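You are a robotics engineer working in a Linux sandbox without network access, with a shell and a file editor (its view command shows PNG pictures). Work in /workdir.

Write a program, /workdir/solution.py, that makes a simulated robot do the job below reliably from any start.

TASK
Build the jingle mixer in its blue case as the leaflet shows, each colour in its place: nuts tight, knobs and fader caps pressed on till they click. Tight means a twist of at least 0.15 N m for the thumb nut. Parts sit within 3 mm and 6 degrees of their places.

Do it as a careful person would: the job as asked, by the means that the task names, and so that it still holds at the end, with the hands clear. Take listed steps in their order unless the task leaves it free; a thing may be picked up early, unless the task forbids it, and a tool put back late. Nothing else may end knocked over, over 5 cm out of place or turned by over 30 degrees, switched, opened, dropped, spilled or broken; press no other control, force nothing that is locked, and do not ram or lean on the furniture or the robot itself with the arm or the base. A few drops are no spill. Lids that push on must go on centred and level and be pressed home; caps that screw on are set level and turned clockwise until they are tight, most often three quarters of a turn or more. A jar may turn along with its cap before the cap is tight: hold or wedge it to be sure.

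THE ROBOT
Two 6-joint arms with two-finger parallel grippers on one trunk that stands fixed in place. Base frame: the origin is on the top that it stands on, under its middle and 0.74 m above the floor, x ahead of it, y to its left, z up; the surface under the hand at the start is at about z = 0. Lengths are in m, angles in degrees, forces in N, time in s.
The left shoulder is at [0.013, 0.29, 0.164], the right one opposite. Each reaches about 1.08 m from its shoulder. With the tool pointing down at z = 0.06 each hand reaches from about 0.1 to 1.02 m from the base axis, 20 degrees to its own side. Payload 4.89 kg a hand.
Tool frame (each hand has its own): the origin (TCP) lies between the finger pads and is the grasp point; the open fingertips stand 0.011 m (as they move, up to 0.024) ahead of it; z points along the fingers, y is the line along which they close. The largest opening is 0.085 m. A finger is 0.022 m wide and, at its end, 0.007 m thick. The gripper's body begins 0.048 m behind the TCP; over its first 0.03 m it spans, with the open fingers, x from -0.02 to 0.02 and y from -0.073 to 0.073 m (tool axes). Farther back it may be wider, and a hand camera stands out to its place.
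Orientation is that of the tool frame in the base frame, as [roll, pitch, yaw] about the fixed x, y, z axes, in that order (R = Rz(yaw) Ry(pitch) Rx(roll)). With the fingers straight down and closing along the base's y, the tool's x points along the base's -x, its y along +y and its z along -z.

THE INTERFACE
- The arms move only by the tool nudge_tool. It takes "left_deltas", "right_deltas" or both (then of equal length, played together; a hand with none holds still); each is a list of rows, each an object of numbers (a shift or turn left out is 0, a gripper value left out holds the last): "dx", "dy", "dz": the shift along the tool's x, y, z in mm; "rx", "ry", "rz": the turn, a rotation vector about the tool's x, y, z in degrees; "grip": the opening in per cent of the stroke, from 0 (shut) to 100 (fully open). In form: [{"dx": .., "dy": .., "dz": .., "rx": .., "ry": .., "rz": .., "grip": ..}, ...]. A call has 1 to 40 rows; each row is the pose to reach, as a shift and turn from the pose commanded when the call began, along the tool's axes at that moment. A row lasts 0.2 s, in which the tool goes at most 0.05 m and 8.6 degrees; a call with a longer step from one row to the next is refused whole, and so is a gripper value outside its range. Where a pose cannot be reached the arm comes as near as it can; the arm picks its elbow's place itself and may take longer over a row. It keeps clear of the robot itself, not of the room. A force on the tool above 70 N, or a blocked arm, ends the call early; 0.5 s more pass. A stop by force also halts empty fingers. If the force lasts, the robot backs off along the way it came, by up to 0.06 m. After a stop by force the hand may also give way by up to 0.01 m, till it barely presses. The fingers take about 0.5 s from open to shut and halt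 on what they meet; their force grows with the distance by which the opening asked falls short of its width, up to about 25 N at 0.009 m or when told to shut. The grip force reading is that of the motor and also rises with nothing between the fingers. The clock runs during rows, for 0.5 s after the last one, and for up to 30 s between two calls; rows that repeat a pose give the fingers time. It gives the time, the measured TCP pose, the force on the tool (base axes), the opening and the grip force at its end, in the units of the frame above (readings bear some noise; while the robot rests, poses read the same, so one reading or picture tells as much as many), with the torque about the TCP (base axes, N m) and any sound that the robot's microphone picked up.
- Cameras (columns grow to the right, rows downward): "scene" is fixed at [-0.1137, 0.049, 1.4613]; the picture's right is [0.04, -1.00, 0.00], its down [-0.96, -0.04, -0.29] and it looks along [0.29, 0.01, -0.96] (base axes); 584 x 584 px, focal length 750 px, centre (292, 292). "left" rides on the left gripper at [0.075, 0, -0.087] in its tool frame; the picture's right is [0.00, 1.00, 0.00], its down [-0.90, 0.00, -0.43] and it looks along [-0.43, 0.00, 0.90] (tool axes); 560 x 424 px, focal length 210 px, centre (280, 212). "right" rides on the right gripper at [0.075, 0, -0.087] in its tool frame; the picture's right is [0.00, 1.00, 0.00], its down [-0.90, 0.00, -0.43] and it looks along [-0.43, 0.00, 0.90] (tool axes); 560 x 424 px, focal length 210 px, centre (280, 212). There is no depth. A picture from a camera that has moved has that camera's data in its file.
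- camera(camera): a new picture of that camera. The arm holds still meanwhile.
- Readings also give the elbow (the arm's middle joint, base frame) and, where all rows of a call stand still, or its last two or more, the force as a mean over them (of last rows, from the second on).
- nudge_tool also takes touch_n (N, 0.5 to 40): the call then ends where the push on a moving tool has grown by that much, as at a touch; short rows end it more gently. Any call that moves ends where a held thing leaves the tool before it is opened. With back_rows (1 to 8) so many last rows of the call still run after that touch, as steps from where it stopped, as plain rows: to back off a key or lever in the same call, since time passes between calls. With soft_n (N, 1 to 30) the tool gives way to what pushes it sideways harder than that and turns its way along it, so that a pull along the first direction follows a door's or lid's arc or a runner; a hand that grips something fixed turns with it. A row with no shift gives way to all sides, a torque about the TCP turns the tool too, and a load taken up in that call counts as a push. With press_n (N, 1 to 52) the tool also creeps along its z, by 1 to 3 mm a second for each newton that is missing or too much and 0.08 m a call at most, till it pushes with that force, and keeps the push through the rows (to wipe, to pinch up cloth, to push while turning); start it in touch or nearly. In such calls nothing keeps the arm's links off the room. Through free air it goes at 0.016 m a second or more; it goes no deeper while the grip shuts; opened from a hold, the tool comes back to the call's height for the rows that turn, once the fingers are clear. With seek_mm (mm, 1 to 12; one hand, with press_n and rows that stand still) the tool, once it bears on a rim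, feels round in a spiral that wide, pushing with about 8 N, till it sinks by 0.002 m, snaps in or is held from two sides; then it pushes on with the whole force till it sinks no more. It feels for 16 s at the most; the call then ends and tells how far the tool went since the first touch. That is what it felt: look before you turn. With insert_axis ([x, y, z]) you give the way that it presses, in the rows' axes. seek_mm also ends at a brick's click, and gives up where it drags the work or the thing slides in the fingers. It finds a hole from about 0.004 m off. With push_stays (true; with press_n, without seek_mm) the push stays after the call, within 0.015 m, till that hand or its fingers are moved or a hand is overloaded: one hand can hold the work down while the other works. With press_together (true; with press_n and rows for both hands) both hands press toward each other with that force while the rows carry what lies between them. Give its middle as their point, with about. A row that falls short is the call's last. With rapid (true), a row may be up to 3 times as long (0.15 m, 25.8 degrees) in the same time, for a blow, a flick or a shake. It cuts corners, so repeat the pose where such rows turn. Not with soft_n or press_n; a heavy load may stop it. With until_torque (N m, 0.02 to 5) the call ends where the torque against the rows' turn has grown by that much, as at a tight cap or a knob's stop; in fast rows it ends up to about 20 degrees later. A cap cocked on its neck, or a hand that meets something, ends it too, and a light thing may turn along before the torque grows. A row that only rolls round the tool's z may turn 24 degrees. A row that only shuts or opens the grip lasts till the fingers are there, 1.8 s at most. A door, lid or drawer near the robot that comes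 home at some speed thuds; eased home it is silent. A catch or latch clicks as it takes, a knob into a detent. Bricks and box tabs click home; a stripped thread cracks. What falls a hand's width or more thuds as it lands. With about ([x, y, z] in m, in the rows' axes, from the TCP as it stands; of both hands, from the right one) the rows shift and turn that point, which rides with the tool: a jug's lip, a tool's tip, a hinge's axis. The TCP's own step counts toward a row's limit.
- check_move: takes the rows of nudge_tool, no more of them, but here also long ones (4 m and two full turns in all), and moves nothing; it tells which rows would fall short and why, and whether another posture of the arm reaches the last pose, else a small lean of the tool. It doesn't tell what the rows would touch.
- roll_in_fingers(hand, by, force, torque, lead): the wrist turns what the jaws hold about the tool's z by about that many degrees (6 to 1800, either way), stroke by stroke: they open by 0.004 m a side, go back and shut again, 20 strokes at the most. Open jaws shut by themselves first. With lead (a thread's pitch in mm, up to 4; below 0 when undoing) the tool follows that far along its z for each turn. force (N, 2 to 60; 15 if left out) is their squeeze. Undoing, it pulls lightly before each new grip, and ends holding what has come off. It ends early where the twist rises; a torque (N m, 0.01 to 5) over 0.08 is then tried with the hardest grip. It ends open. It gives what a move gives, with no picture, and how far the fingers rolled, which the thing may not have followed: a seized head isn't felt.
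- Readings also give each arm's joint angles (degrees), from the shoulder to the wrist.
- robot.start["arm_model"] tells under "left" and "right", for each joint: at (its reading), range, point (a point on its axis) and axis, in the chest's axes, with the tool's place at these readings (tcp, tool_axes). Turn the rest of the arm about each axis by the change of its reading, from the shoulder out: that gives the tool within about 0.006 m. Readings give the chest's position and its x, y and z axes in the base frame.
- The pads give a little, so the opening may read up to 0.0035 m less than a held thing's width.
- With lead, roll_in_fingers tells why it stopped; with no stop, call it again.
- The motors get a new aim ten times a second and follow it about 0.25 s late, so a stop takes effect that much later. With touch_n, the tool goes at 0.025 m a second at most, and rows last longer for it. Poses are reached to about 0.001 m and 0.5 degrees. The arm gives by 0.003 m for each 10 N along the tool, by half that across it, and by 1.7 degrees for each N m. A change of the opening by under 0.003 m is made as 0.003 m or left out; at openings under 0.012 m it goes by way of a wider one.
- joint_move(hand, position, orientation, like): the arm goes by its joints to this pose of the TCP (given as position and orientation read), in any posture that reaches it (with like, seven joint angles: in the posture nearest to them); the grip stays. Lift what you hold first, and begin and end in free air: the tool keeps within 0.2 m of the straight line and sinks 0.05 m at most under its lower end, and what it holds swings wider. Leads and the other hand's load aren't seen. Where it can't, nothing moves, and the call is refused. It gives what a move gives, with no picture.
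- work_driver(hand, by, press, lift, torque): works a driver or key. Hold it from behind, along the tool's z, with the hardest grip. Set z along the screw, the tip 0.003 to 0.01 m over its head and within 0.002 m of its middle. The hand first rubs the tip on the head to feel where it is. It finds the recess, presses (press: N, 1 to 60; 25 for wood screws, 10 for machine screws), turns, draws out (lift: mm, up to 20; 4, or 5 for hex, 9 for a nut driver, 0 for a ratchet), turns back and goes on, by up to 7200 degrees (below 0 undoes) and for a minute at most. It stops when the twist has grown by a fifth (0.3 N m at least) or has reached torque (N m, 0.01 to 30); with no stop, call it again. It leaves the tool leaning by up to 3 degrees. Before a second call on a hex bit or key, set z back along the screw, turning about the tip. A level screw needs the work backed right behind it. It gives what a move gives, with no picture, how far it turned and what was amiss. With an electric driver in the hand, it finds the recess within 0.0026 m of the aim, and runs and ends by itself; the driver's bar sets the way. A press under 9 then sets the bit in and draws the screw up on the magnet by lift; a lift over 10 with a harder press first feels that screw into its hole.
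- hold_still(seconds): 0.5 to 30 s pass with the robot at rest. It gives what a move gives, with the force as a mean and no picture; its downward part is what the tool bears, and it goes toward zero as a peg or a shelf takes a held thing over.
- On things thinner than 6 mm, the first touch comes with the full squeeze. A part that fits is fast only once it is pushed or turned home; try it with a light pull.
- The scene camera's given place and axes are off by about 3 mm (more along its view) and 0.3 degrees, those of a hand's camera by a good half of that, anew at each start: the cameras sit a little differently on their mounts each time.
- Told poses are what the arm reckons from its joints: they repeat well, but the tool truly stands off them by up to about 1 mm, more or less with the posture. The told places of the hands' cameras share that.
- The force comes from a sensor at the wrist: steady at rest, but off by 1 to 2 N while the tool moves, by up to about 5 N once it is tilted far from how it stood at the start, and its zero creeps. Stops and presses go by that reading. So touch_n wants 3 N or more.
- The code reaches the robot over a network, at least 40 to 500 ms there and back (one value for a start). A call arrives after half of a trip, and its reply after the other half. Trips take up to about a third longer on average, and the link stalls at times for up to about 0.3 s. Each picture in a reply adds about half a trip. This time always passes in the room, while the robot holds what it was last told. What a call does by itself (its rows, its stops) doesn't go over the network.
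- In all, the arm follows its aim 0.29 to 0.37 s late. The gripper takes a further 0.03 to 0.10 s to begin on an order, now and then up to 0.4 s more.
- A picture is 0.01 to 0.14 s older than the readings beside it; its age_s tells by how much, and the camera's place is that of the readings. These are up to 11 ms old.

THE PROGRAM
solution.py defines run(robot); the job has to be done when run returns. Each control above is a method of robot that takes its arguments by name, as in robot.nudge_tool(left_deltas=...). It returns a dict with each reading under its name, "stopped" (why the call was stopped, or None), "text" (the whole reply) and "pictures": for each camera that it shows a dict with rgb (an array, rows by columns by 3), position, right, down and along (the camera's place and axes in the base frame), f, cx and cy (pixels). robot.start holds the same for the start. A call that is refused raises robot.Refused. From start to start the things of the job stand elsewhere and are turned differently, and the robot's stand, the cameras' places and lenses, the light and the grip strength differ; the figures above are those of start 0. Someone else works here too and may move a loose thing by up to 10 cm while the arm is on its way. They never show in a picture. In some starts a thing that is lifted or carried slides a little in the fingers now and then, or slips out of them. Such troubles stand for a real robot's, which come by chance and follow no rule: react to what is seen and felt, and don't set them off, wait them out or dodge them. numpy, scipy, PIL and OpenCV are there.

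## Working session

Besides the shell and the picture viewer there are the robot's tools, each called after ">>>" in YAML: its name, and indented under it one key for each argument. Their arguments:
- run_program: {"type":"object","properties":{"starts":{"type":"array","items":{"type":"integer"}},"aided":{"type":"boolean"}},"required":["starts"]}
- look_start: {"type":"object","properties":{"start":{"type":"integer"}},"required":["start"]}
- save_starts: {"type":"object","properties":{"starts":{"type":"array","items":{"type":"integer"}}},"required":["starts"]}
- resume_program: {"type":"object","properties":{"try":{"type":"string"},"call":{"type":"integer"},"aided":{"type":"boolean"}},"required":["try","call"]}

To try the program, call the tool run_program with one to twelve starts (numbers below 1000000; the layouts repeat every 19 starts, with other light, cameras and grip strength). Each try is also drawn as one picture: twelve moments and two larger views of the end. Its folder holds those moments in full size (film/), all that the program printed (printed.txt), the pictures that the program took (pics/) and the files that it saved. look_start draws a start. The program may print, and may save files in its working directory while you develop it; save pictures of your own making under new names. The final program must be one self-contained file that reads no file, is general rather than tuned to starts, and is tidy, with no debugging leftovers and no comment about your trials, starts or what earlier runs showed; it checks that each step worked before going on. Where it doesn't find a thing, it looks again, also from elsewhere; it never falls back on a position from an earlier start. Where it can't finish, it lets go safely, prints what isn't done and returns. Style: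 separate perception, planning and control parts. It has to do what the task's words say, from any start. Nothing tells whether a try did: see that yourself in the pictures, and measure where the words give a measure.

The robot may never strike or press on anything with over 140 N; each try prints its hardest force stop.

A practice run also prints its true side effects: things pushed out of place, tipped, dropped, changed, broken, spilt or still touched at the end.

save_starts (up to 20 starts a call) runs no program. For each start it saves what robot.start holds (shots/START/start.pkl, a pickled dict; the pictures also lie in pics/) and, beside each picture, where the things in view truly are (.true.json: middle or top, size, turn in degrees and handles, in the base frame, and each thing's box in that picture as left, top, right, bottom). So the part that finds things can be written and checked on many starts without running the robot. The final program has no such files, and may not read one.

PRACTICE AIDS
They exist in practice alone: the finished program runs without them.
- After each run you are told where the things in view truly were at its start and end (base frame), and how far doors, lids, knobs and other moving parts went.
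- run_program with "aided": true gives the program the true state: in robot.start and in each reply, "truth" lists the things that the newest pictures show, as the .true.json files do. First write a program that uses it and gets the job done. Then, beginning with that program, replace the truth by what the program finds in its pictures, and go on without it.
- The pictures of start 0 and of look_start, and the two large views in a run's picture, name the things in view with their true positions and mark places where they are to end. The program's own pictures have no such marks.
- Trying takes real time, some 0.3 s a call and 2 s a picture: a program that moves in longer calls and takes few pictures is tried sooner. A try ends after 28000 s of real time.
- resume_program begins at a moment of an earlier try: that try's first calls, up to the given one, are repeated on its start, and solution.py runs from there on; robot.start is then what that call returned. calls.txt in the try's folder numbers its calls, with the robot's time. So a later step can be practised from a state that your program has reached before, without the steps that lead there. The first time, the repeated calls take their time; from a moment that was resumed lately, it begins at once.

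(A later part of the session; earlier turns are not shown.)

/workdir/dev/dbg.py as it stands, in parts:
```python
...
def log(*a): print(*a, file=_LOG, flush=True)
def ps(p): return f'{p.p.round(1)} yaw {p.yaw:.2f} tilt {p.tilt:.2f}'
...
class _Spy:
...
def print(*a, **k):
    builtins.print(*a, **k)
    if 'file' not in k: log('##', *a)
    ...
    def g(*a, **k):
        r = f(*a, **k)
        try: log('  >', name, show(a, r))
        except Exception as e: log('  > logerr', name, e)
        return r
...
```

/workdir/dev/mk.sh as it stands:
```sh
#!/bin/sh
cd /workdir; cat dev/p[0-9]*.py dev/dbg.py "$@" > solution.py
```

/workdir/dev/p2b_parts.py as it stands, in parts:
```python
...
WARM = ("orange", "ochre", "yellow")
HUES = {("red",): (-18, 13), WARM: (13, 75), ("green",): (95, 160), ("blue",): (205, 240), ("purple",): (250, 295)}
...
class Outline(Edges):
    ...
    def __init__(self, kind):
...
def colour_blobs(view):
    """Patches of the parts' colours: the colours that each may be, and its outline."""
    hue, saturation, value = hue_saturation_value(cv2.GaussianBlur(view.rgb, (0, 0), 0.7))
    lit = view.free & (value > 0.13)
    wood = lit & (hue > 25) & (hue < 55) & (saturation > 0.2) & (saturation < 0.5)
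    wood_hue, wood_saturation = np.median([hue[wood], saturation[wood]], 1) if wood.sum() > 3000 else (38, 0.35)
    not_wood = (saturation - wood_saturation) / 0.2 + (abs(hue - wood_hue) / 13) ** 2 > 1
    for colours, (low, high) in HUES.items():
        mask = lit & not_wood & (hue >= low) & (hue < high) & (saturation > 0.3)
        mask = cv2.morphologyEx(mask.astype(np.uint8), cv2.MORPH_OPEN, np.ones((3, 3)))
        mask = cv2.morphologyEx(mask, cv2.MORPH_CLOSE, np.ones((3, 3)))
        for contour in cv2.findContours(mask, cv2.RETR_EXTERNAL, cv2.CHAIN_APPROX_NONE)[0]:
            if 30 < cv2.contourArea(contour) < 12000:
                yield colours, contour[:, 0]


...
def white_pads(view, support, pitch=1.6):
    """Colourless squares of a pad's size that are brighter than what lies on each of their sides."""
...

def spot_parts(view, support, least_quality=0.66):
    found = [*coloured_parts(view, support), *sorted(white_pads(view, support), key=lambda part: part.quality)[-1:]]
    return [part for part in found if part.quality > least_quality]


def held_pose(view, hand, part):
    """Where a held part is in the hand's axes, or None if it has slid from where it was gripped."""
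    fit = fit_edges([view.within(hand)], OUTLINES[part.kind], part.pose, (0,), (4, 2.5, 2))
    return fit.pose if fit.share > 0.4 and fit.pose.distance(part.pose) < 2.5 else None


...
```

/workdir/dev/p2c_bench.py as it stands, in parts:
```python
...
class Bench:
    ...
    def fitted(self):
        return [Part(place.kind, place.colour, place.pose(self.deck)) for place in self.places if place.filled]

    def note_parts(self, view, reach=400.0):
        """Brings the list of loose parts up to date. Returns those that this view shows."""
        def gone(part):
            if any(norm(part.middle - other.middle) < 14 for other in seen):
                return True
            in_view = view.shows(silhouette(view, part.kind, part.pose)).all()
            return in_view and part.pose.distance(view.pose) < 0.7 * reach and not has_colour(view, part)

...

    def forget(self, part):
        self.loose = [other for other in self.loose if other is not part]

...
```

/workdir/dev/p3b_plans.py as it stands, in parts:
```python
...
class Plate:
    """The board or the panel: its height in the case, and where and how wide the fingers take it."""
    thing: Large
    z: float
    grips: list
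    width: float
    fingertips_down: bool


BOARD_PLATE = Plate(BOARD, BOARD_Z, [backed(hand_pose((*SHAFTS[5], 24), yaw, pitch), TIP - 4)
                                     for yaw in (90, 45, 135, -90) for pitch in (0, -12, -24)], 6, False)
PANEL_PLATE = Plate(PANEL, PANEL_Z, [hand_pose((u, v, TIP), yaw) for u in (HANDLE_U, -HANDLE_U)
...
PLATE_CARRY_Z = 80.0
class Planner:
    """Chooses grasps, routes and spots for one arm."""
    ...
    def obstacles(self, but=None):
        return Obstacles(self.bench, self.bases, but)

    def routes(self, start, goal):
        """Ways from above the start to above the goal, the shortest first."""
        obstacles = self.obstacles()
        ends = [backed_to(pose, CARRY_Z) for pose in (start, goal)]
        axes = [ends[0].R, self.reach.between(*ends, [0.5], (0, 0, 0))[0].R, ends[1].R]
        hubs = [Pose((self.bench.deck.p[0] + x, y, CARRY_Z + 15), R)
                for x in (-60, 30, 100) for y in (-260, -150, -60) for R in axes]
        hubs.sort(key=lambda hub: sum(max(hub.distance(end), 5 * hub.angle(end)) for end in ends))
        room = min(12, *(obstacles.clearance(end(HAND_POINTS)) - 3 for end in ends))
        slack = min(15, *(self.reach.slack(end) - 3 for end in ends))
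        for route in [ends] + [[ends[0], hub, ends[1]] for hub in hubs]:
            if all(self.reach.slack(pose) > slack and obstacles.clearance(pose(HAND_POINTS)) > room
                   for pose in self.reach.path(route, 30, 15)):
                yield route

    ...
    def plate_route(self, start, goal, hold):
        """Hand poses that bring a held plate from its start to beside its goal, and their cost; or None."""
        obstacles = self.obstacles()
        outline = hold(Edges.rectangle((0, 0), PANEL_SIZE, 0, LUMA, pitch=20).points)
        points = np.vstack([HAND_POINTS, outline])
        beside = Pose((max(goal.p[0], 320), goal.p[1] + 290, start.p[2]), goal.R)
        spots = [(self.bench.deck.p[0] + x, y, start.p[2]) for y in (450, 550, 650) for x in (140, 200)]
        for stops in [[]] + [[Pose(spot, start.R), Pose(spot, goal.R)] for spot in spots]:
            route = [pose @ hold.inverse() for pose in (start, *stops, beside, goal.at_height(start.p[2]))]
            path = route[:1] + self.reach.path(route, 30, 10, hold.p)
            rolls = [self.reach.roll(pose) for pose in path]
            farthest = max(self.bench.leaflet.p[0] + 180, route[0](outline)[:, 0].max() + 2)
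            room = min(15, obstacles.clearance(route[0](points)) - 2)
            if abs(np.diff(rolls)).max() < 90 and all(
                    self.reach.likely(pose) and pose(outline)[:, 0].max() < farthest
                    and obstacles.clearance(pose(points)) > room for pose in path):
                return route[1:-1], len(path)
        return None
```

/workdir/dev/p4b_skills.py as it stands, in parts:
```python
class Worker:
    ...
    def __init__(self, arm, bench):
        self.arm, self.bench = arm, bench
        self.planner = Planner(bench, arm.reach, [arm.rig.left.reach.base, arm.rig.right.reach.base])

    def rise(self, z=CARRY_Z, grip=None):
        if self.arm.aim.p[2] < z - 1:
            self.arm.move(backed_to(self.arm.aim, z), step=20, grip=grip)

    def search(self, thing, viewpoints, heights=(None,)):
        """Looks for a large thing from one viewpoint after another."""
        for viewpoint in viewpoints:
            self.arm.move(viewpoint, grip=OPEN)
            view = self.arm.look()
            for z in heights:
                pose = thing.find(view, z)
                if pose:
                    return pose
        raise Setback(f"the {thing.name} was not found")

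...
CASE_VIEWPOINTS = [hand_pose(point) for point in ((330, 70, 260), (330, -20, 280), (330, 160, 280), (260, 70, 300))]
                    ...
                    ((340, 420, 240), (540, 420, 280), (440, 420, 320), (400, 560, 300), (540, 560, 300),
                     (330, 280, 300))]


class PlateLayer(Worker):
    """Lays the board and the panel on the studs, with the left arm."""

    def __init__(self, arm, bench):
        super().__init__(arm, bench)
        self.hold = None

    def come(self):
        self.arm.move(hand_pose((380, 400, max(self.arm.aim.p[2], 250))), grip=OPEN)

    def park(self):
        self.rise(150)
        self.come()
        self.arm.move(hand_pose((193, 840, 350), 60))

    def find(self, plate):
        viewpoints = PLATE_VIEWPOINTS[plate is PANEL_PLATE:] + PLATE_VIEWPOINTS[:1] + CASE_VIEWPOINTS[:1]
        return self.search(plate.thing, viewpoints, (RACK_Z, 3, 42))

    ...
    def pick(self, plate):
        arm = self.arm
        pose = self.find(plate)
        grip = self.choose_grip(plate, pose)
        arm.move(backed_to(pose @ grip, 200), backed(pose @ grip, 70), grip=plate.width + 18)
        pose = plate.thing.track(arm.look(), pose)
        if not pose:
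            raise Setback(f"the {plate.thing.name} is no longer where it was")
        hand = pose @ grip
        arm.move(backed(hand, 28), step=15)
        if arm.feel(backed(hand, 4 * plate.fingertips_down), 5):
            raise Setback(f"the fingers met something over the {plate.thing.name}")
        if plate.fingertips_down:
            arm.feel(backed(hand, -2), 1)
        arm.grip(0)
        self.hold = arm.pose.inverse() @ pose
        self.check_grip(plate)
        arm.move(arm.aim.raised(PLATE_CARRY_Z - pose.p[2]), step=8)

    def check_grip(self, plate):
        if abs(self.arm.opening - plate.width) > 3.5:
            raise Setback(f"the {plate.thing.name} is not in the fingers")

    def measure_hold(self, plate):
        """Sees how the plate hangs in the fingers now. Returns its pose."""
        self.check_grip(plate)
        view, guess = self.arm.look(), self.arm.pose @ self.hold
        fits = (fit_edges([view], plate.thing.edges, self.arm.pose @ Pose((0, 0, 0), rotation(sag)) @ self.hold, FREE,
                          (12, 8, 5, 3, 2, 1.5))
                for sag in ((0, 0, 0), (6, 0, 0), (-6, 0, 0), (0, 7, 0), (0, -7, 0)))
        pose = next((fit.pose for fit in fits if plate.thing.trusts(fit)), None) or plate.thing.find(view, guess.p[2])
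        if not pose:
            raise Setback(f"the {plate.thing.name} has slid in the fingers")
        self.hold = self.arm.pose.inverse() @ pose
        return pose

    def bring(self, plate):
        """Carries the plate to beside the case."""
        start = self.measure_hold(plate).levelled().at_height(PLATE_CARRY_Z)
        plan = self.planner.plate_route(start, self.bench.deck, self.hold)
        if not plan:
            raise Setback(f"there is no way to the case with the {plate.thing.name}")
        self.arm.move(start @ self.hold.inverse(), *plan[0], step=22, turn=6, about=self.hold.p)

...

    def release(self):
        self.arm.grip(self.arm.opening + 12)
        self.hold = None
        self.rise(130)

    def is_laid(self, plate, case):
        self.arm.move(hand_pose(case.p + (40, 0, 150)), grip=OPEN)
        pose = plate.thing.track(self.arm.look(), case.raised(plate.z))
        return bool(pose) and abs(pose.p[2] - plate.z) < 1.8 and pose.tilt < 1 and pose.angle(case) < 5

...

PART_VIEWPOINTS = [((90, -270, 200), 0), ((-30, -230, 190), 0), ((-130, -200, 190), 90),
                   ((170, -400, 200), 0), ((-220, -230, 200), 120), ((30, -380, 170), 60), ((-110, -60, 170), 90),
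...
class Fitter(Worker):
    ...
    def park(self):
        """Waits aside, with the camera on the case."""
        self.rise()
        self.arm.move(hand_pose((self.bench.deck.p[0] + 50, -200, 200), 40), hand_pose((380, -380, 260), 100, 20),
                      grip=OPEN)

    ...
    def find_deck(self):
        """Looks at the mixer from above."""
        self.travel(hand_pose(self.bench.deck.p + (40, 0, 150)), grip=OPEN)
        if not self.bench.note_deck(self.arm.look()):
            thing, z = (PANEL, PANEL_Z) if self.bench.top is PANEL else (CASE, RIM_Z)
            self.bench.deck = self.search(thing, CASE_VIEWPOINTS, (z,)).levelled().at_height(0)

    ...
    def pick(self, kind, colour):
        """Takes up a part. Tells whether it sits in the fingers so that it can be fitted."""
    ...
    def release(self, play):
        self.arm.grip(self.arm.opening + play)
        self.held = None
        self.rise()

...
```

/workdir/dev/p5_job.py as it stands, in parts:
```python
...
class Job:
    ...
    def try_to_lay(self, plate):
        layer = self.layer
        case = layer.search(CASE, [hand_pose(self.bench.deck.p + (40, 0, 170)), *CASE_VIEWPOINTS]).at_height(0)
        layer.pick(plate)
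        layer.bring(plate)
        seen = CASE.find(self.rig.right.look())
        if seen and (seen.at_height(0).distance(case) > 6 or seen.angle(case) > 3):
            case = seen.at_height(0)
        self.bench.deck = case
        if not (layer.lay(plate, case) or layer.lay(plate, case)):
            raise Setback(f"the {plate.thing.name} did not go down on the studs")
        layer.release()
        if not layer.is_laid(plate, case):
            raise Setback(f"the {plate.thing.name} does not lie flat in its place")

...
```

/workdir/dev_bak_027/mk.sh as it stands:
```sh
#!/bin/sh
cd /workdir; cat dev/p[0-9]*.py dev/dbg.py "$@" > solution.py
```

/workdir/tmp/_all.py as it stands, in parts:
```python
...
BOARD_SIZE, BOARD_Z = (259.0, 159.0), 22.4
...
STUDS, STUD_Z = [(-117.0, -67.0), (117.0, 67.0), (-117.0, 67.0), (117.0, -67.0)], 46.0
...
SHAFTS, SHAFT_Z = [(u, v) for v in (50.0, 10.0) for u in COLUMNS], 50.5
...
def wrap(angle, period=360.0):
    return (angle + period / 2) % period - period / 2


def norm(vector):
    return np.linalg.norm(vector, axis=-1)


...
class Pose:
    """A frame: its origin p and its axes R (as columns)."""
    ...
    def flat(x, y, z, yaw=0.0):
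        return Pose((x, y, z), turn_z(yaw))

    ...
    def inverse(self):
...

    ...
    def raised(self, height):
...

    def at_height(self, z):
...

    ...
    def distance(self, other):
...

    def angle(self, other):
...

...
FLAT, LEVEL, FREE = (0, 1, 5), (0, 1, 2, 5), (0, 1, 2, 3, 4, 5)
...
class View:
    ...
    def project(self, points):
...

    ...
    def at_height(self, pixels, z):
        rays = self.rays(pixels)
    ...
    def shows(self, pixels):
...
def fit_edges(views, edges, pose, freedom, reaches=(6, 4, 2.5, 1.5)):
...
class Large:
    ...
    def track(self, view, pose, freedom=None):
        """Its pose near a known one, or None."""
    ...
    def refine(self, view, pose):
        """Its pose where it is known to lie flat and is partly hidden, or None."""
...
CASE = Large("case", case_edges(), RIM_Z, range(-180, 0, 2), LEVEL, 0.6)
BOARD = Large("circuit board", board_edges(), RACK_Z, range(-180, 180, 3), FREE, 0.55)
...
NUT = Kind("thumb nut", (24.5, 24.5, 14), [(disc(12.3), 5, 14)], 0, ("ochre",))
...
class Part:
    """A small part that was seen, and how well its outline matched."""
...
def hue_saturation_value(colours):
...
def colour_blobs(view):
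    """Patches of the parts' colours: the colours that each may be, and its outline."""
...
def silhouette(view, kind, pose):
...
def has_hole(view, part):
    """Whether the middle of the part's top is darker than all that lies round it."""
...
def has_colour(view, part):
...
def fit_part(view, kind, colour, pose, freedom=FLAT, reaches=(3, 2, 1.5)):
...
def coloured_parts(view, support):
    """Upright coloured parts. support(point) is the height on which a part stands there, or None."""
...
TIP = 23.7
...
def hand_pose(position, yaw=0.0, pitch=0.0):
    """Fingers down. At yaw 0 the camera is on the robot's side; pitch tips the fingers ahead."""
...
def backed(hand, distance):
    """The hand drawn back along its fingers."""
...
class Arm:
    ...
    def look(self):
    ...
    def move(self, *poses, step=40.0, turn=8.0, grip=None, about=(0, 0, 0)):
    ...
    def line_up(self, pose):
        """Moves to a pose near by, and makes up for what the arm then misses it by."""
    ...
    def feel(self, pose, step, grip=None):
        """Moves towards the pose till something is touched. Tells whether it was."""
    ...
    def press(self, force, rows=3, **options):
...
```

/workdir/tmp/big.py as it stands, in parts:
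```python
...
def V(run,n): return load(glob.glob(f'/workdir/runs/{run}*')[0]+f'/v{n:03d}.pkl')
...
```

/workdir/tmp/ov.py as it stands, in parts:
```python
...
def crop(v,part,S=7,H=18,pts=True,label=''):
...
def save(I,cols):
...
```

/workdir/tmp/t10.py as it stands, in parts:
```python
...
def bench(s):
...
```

View /workdir/tmp/a.png

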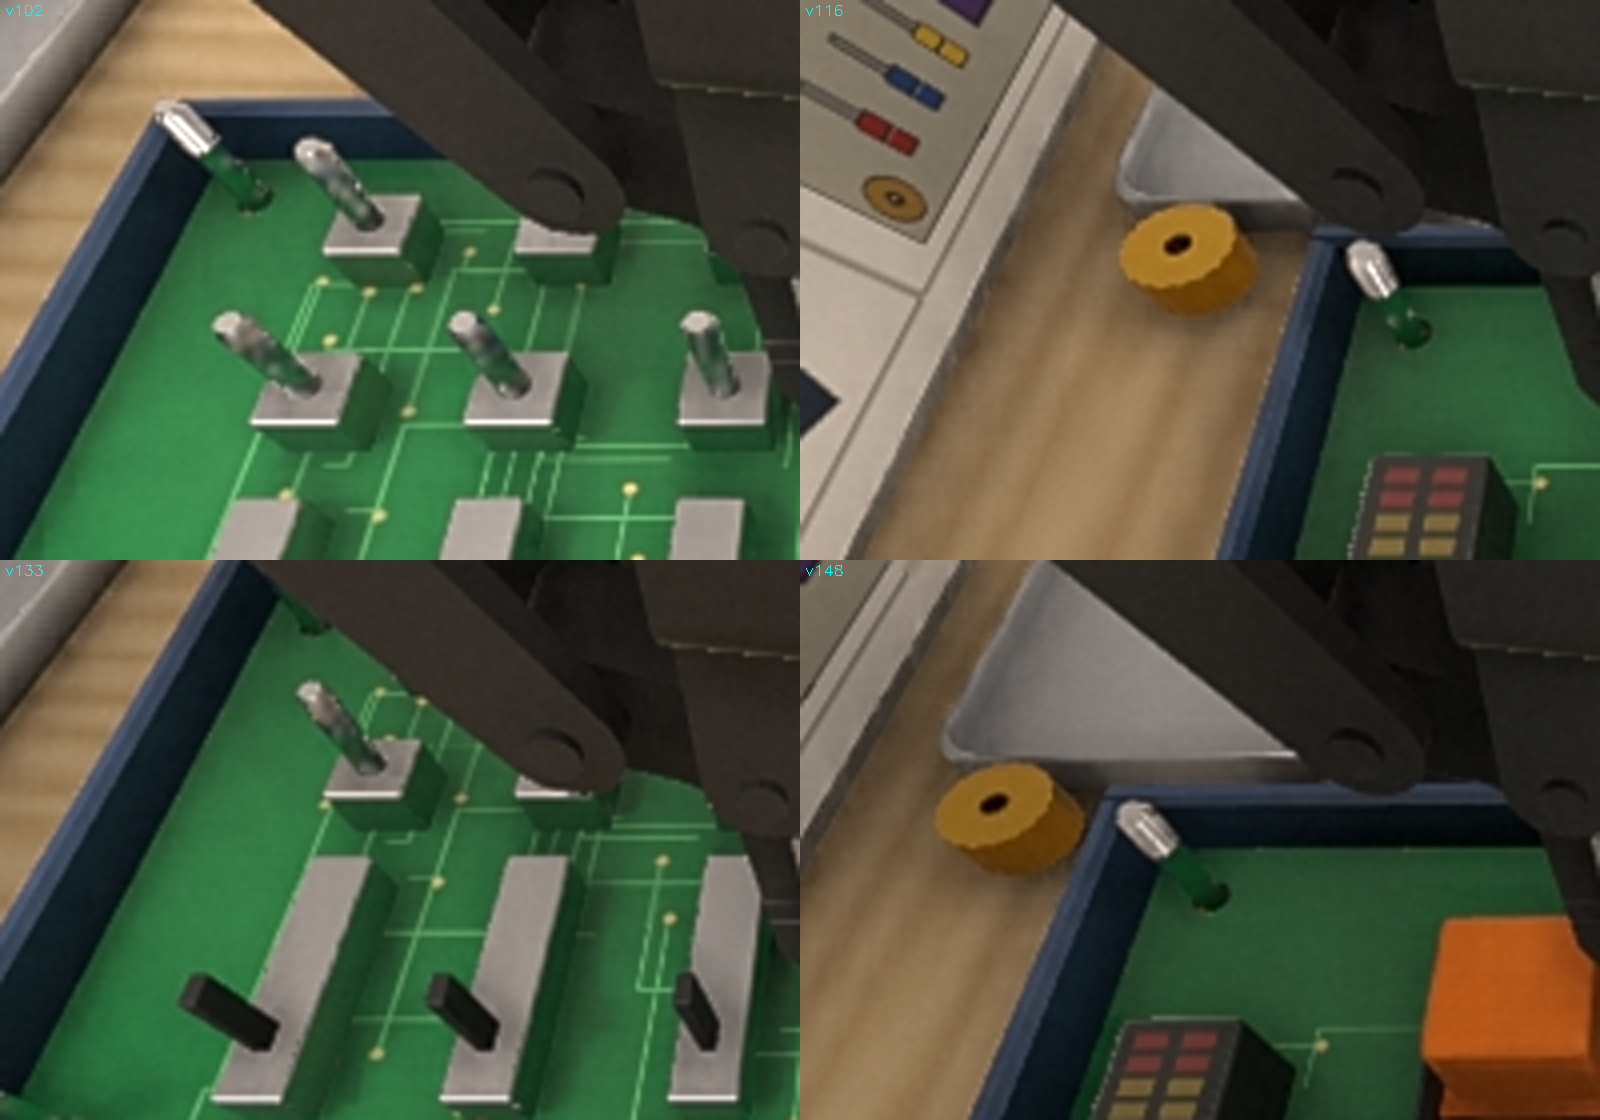

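```bash
cd /workdir/tmp; cat > t15.py <<'E'
from big import *
v=V('028_start26',344)
P=Part(NUT,'ochre',Pose.flat(349.7,-39,0))
q=fit_part(v,NUT,'ochre',P.pose); print(ps(q.pose),q.quality,has_hole(v,q),has_colour(v,q))
c=v.project(P.middle)
for col,ct in colour_blobs(v):
    if cv2.pointPolygonTest(ct,tuple(map(float,c)),False)>=0: print(col,cv2.contourArea(ct),cv2.contourArea(silhouette(v,NUT,P.pose)))
for sup in (0,4):
  for p in coloured_parts(v,lambda p:sup): print(sup,p.kind.name,p.colour,ps(p.pose),round(p.quality,2))
h,s,val=hue_saturation_value(v.rgb); x,y=c.round().astype(int); print(s[y,x-30:x+31:3]); print(h[y,x-30:x+31:3]); print(s[y-30:y+31:3,x])
save([crop(v,q,8,30)],1)
E
python t15.py; cat t7.py
```

```text
[349.6 -39.    0. ] yaw 0.0 tilt 0.0 0.7666666666666667 True True
('orange', 'ochre', 'yellow') 1257.0 877.082791225519
0 knob red [266.  -94.4   0. ] yaw 0.0 tilt 0.0 1.0
0 knob red [ 276.1 -158.4    0. ] yaw 0.0 tilt 0.0 0.83
0 fader cap yellow [169.1  64.3   0. ] yaw 90.0 tilt 0.0 0.26
0 pad orange [348.7 -33.3   0. ] yaw 88.3 tilt 0.0 0.13
0 fader cap blue [182.6 -84.    0. ] yaw 4.7 tilt 0.0 0.92
4 knob red [268.3 -94.9   4. ] yaw 0.0 tilt 0.0 1.0
4 knob red [ 278.1 -157.2    4. ] yaw 0.0 tilt 0.0 0.78
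4 fader cap yellow [172.4  60.1   4. ] yaw 89.8 tilt 0.0 0.31
4 pad orange [347.4 -35.6   4. ] yaw 88.4 tilt 0.0 0.15
4 fader cap blue [187.2 -84.8   4. ] yaw 5.1 tilt 0.0 0.92
[0.43 0.46 0.46 0.47 0.51 0.7  0.82 0.8  0.82 0.77 0.71 0.71 0.79 0.8  0.8  0.76 0.52 0.43 0.43 0.42 0.39]
[32.61 32.61 33.49 33.16 33.33 36.75 38.13 38.29 37.92 36.7  37.08 37.89 38.13 38.38 38.42 38.04 32.46 31.84 31.7  33.21 34.29]
[0.09 0.09 0.09 0.1  0.09 0.64 1.   0.79 0.8  0.81 0.71 0.95 1.   0.76 0.81 0.8  0.66 0.45 0.46 0.47 0.47]
from ov import *
import collections
Q=collections.defaultdict(list); I=[]; TT={}; t0=time.time(); n=0
for s in range(1,20):
    w=W[s]; tray=Pose(*w['tray']).inverse(); case=Pose(*w['case']).inverse(); leaf=Pose(*w['leaf']).levelled().inverse()
    def support(p):
        if (abs(case(p)[:2])<(140,90)).all() or (abs(leaf(p)[0])<215 and leaf(p)[1]>0) or not(-130<p[0]<620 and -520<p[1]<150): return None
        return 4. if (abs(tray(p)[:2])<(135,125)).all() else 0.
    V=[load(f'survey/{s}/R{i}.pkl',w['mount']) for i in (1,2,3,4)]
    T=[]
    for v in V: T+=[p for p in true_parts(v) if all(p.pose.distance(q.pose)>3 for q in T)]
    FF=[spot_parts(v,support,0.4) for v in V]
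    for c in CAP.colours:
        C=[p for F in FF for p in F if p.kind is CAP and p.colour==c and min(t.pose.distance(p.pose) for t in T)>12]
        if C and not any(t.kind is CAP and t.colour==c for t in T): T.append(max(C,key=lambda p:p.quality+sum(q.quality for q in C if q.pose.distance(p.pose)<5)))
    TT[s]=[(KINDS.index(t.kind),t.colour,t.pose.p,t.pose.yaw) for t in T]
    if len(T)!=17: print(s,len(T))
    for i,v in enumerate(V):
        F=FF[i]; n+=1
        for p in F:
            t=min(T,key=lambda t:t.pose.distance(p.pose))
            if (t.pose.distance(p.pose)>8 or (t.kind,t.colour)!=(p.kind,p.colour)) and p.quality>0.7 and p.pose.distance(v.pose)<400: I.append(crop(v,p,4,label=f'F{s}.{i+1} {p.kind.name[-3:]}{p.colour[:2]} {p.quality:.2f}'))
        for t in T:
            if not v.shows(silhouette(v,t.kind,t.pose)).all() or t.pose.distance(v.pose)>380: continue
            m=[p for p in F if t.pose.distance(p.pose)<8 and (t.kind,t.colour)==(p.kind,p.colour)]
            if m: p=m[0]; Q[t.kind.name,t.colour].append((p.quality,p.pose.distance(t.pose),abs(wrap(p.pose.yaw-t.pose.yaw,t.kind.symmetry or 1e-3))))
            if not m or m[0].quality<0.7: q=fit_part(v,t.kind,t.colour,t.pose); I.append(crop(v,q,4,label=f'M{s}.{i+1} {t.kind.name[-3:]} {m[0].quality if m else 0:.2f}'))
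print((time.time()-t0)/n,len(I))
for k,a in Q.items(): a=np.array(a); print(k,len(a),np.percentile(a[:,0],[0,5,50]),np.percentile(a[:,1],[50,90,100]),np.percentile(a[:,2],[50,90,100]))
pickle.dump(TT,open('tmp/parts.pkl','wb')); save(I[::1+len(I)//60],10)
```

```bash
cd /workdir; cat > dev/ed.py <<'E'
def sub(f,a,b):
    f='/workdir/dev/'+f; s=open(f).read(); assert s.count(a)==1,(f,a,s.count(a)); open(f,'w').write(s.replace(a,b))
def between(f,a,z,b):
    "replace from marker a up to (not including) marker z"
    f='/workdir/dev/'+f; s=open(f).read(); assert s.count(a)==1,(f,a,s.count(a)); i=s.index(a); j=s.index(z,i+1) if z else len(s); open(f,'w').write(s[:i]+b+s[j:])
E
cd dev; python - <<'E'
from ed import *
# A: deep grip
sub('p3b_plans.py','''[backed(hand_pose((*SHAFTS[5], 24), yaw, pitch), TIP - 4)
''','''[backed(hand_pose((*SHAFTS[5], 11.5 - pitch / 7), yaw, pitch), TIP)
''')
between('p3b_plans.py','''        """Hand poses that bring a held plate''','''        obstacles = self.obstacles()
        outline''','''        """The poses by which a held plate comes from its start to beside its goal, and their cost; or None."""
''')
sub('p3b_plans.py','return route[1:-1], len(path)','return [start, *stops, beside], len(path)')
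# D
between('p2b_parts.py','''    not_wood = (saturation''','''        mask = cv2.morphologyEx(mask.astype''','''    unlike_wood = (saturation - wood_saturation) / 0.2 + (abs(hue - wood_hue) / 13) ** 2
    for colours, least in [(colours, 1) for colours in HUES] + [(WARM, 1.6)]:
        low, high = HUES[colours]
        mask = lit & (unlike_wood > least) & (hue >= low) & (hue < high) & (saturation > 0.3)
''')
between('p2b_parts.py','def spot_parts','def held_pose','''def spot_parts(view, support, known=(), least_quality=0.66):
    """The upright parts in a view. Those known from before are also looked for right where they were."""
    found = [*coloured_parts(view, support), *sorted(white_pads(view, support), key=lambda part: part.quality)[-1:]]
    found.sort(key=lambda part: -part.quality)
    found += [fit_part(view, part.kind, part.colour, part.pose) for part in known]
    parts = []
    for part in found:
        if part.quality > least_quality and all(norm(part.middle - other.middle) > 12 for other in parts):
            parts.append(part)
    return parts


''')
between('p2c_bench.py','''        def gone(part):''','''    def forget''','''        near = [part for part in self.loose if part.pose.distance(view.pose) < 0.7 * reach
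                and view.shows(silhouette(view, part.kind, part.pose)).all()]
        seen = [part for part in spot_parts(view, self.support, near) if part.pose.distance(view.pose) < reach
                and all(norm((part.middle - other.middle)[:2]) > 18 for other in self.fitted())]
        self.loose = seen + [part for part in self.loose if (part not in near or has_colour(view, part))
                             and all(norm(part.middle - other.middle) > 14 for other in seen)]
        return seen

''')
# plates
sub('p4b_skills.py','''        super().__init__(arm, bench)
        self.hold = None
''','''        super().__init__(arm, bench)
        self.hold = None
        self.trail = []
''')
sub('p4b_skills.py','''    """Lays the board and the panel on the studs, with the left arm."""''','''    """Lays the board and the panel on the studs, with the left arm.

    `hold` is a held plate's pose in the hand's axes, and `trail` the poses by which it has come."""''')
sub('p4b_skills.py','''        self.hold = arm.pose.inverse() @ pose
        self.check_grip(plate)
''','''        self.hold, self.trail = arm.pose.inverse() @ pose, [pose.at_height(PLATE_CARRY_Z)]
        self.check_grip(plate)
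''')
sub('p4b_skills.py','''((0, 0, 0), (6, 0, 0), (-6, 0, 0), (0, 7, 0), (0, -7, 0)))''','''SAGS)''')
sub('p4b_skills.py','''                     (330, 280, 300))]
''','''                     (330, 280, 300))]
SAGS = [(0, 0, 0), (6, 0, 0), (-6, 0, 0)] + [(0, side * angle, 0) for angle in (7, 15, 24) for side in (-1, 1)]
''')
between('p4b_skills.py','''        self.arm.move(start @ self.hold.inverse(), *plan[0]''','''    def release(self):''','''        self.carry(*plan[0])
        self.trail += plan[0]

    def carry(self, *poses, step=22.0, turn=6.0):
        self.arm.move(*(pose @ self.hold.inverse() for pose in poses), step=step, turn=turn, about=self.hold.p)

    def lay(self, plate, case):
        """Lowers the plate on the studs. Tells whether it went down; if not, it is lifted again."""
        arm = self.arm
        self.carry(case.raised(PLATE_CARRY_Z))
        self.measure_hold(plate)
        self.carry(case.raised(SHAFT_Z + 10), step=8, turn=3)
        self.measure_hold(plate)
        arm.line_up(case.raised(SHAFT_Z + 6) @ self.hold.inverse())
        for attempt in range(3):
            if attempt:
                arm.press(8, seek_mm=2 + attempt)
            arm.feel(arm.aim.raised(plate.z - 2.5 - (arm.pose @ self.hold).p[2]), 2)
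            pose = self.measure_hold(plate)
            if plate.lies_flat(pose):
                return True
        arm.move(arm.aim.raised(PLATE_CARRY_Z - pose.p[2]), step=6)
        return False

''')
between('p4b_skills.py','''        return bool(pose) and abs(pose.p[2] - plate.z)''','''PART_VIEWPOINTS =''','''        return bool(pose) and plate.lies_flat(pose) and pose.angle(case) < 5

    def find_case(self):
        """The case's pose; once the board is in, the mean of both, since the panel has to fit both."""
        viewpoints = [hand_pose(self.bench.deck.p + (40, 0, 170)), *CASE_VIEWPOINTS]
        case = self.search(CASE, viewpoints).at_height(0)
        board = self.bench.top is BOARD and BOARD.refine(self.view, case.raised(BOARD_Z))
        if board:
            return Pose.flat(*(case.p + board.p)[:2] / 2, 0, case.yaw + wrap(board.yaw - case.yaw) / 2)
        return case

    def let_go(self):
        """Takes what the hand may still hold back to where it came from."""
        if self.hold and self.arm.opening > 3:
            pose = self.arm.pose @ self.hold
            self.carry(pose.at_height(PLATE_CARRY_Z), *reversed(self.trail), step=15, turn=4)
            self.arm.feel(self.trail[0].at_height(0) @ self.hold.inverse(), 3)
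        if self.hold:
            self.release()
        self.rise(130)


''')
sub('p4b_skills.py','''        self.planner = Planner(bench, arm.reach, [arm.rig.left.reach.base, arm.rig.right.reach.base])
''','''        self.planner = Planner(bench, arm.reach, [arm.rig.left.reach.base, arm.rig.right.reach.base])
        self.view = None
''')
sub('p4b_skills.py','''            view = self.arm.look()
            for z in heights:
                pose = thing.find(view, z)''','''            self.view = self.arm.look()
            for z in heights:
                pose = thing.find(self.view, z)''')
sub('p3b_plans.py','''    fingertips_down: bool
''','''    fingertips_down: bool

    def lies_flat(self, pose):
        return pose([(*stud, 0) for stud in STUDS])[:, 2].max() < self.z + 1.9
''')
between('p5_job.py','''        layer = self.layer
        case = layer.search''','''        if not (layer.lay''','''        layer = self.layer
        case = layer.find_case()
        before = CASE.track(self.rig.right.look(), case, FLAT)
        layer.pick(plate)
        layer.bring(plate)
        after = CASE.track(self.rig.right.look(), before or case, FLAT)
        self.bench.deck = case
        if not after or after.distance(before or case) > (2 if before else 6) or after.angle(case) > 2:
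            self.fitter.find_deck()
            self.fitter.park()
            case = self.bench.deck
''')
E
cd ../tmp; sed -i 's/spot_parts(v,support,0.4)/spot_parts(v,support,(),0.4)/' t7.py; cat > t16.py <<'E'
from big import *
for r,n,p in (('028_start23',58,(270.5,60.5)),('028_start31',None,(270.5,60.4)),('028_start33',None,(270.5,10)),('028_start26',74,(220,110.7)),('028_start26',172,(220,110.7))):
    if n is None:
        L=open(f'/workdir/runs/{r}/log.txt').read().split('\n'); n=[int(l.split()[0]) for l in L if 'camera right' in l][-1]
    v=V(r,n); g=fit_edges([v],CASE.edges,Pose.flat(*p,0,-90),FLAT); print(ps(g.pose),g.share,g.count)
E
python t16.py; python t15.py | head -12; cd ..; python tmp/t7.py
```

```text
[272.3  60.    0. ] yaw -90.3 tilt 0.0 0.7123287671232876 104
[271.8  61.5   0. ] yaw -90.2 tilt 0.0 0.7191780821917808 105
[268.8  10.6   0. ] yaw -90.0 tilt 0.0 0.821917808219178 120
[222.5 113.6   0. ] yaw -90.1 tilt 0.0 0.8068965517241379 117
[222.9 112.7   0. ] yaw -90.1 tilt 0.0 0.8137931034482758 118
[349.6 -39.    0. ] yaw 0.0 tilt 0.0 0.7666666666666667 True True
('orange', 'ochre', 'yellow') 1257.0 877.082791225519
('orange', 'ochre', 'yellow') 912.5 877.082791225519
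0 knob red [266.  -94.4   0. ] yaw 0.0 tilt 0.0 1.0
0 knob red [ 276.1 -158.4    0. ] yaw 0.0 tilt 0.0 0.83
0 fader cap yellow [169.1  64.3   0. ] yaw 90.0 tilt 0.0 0.26
0 pad orange [348.7 -33.3   0. ] yaw 88.3 tilt 0.0 0.13
0 fader cap blue [182.6 -84.    0. ] yaw 4.7 tilt 0.0 0.92
0 fader cap yellow [169.9  65.4   0. ] yaw 90.1 tilt 0.0 0.3
0 thumb nut ochre [349.6 -39.   -0. ] yaw 0.0 tilt 0.0 0.77
4 knob red [268.3 -94.9   4. ] yaw 0.0 tilt 0.0 1.0
4 knob red [ 278.1 -157.2    4. ] yaw 0.0 tilt 0.0 0.78
0.557015946036891 18
('pad', 'green') 43 [0.79 0.82 0.95] [0.94 1.52 3.27] [0.23 0.78 1.58]
('pad', 'orange') 52 [0.63 0.82 0.96] [0.98 2.27 3.28] [0.27 0.8  1.42]
('pad', 'purple') 29 [0.93 0.94 0.97] [0.83 1.64 2.86] [0.23 0.54 0.77]
('pad', 'white') 47 [0.75 0.92 1.  ] [1.3  2.79 4.75] [0.36 0.87 1.59]
('thumb nut', 'ochre') 227 [0.73 0.9  1.  ] [0.92 2.19 4.38] [0. 0. 0.]
('knob', 'red') 122 [0.67 0.95 1.  ] [1.17 2.25 4.2 ] [0. 0. 0.]
('knob', 'blue') 123 [0.6  0.77 1.  ] [1.01 1.92 4.59] [0. 0. 0.]
('knob', 'yellow') 118 [0.89 0.92 1.  ] [1.03 1.9  3.77] [0. 0. 0.]
('fader cap', 'red') 47 [0.57 0.81 0.97] [0.55 1.63 2.06] [0.42 1.78 2.22]
('fader cap', 'blue') 51 [0.6  0.68 0.9 ] [0.45 1.23 1.62] [0.39 1.99 4.11]
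('fader cap', 'yellow') 45 [0.53 0.62 0.9 ] [0.48 1.41 2.31] [0.3  1.88 7.08]
```

```bash
cd /workdir; dev/mk.sh; python -m pyflakes solution.py 2>/dev/null | head; python -c "import solution"; df -h /workdir | tail -1; du -sh runs
```

```text
/dev/vda        252G  2.8G   79G   4% /
1.3G	runs
```

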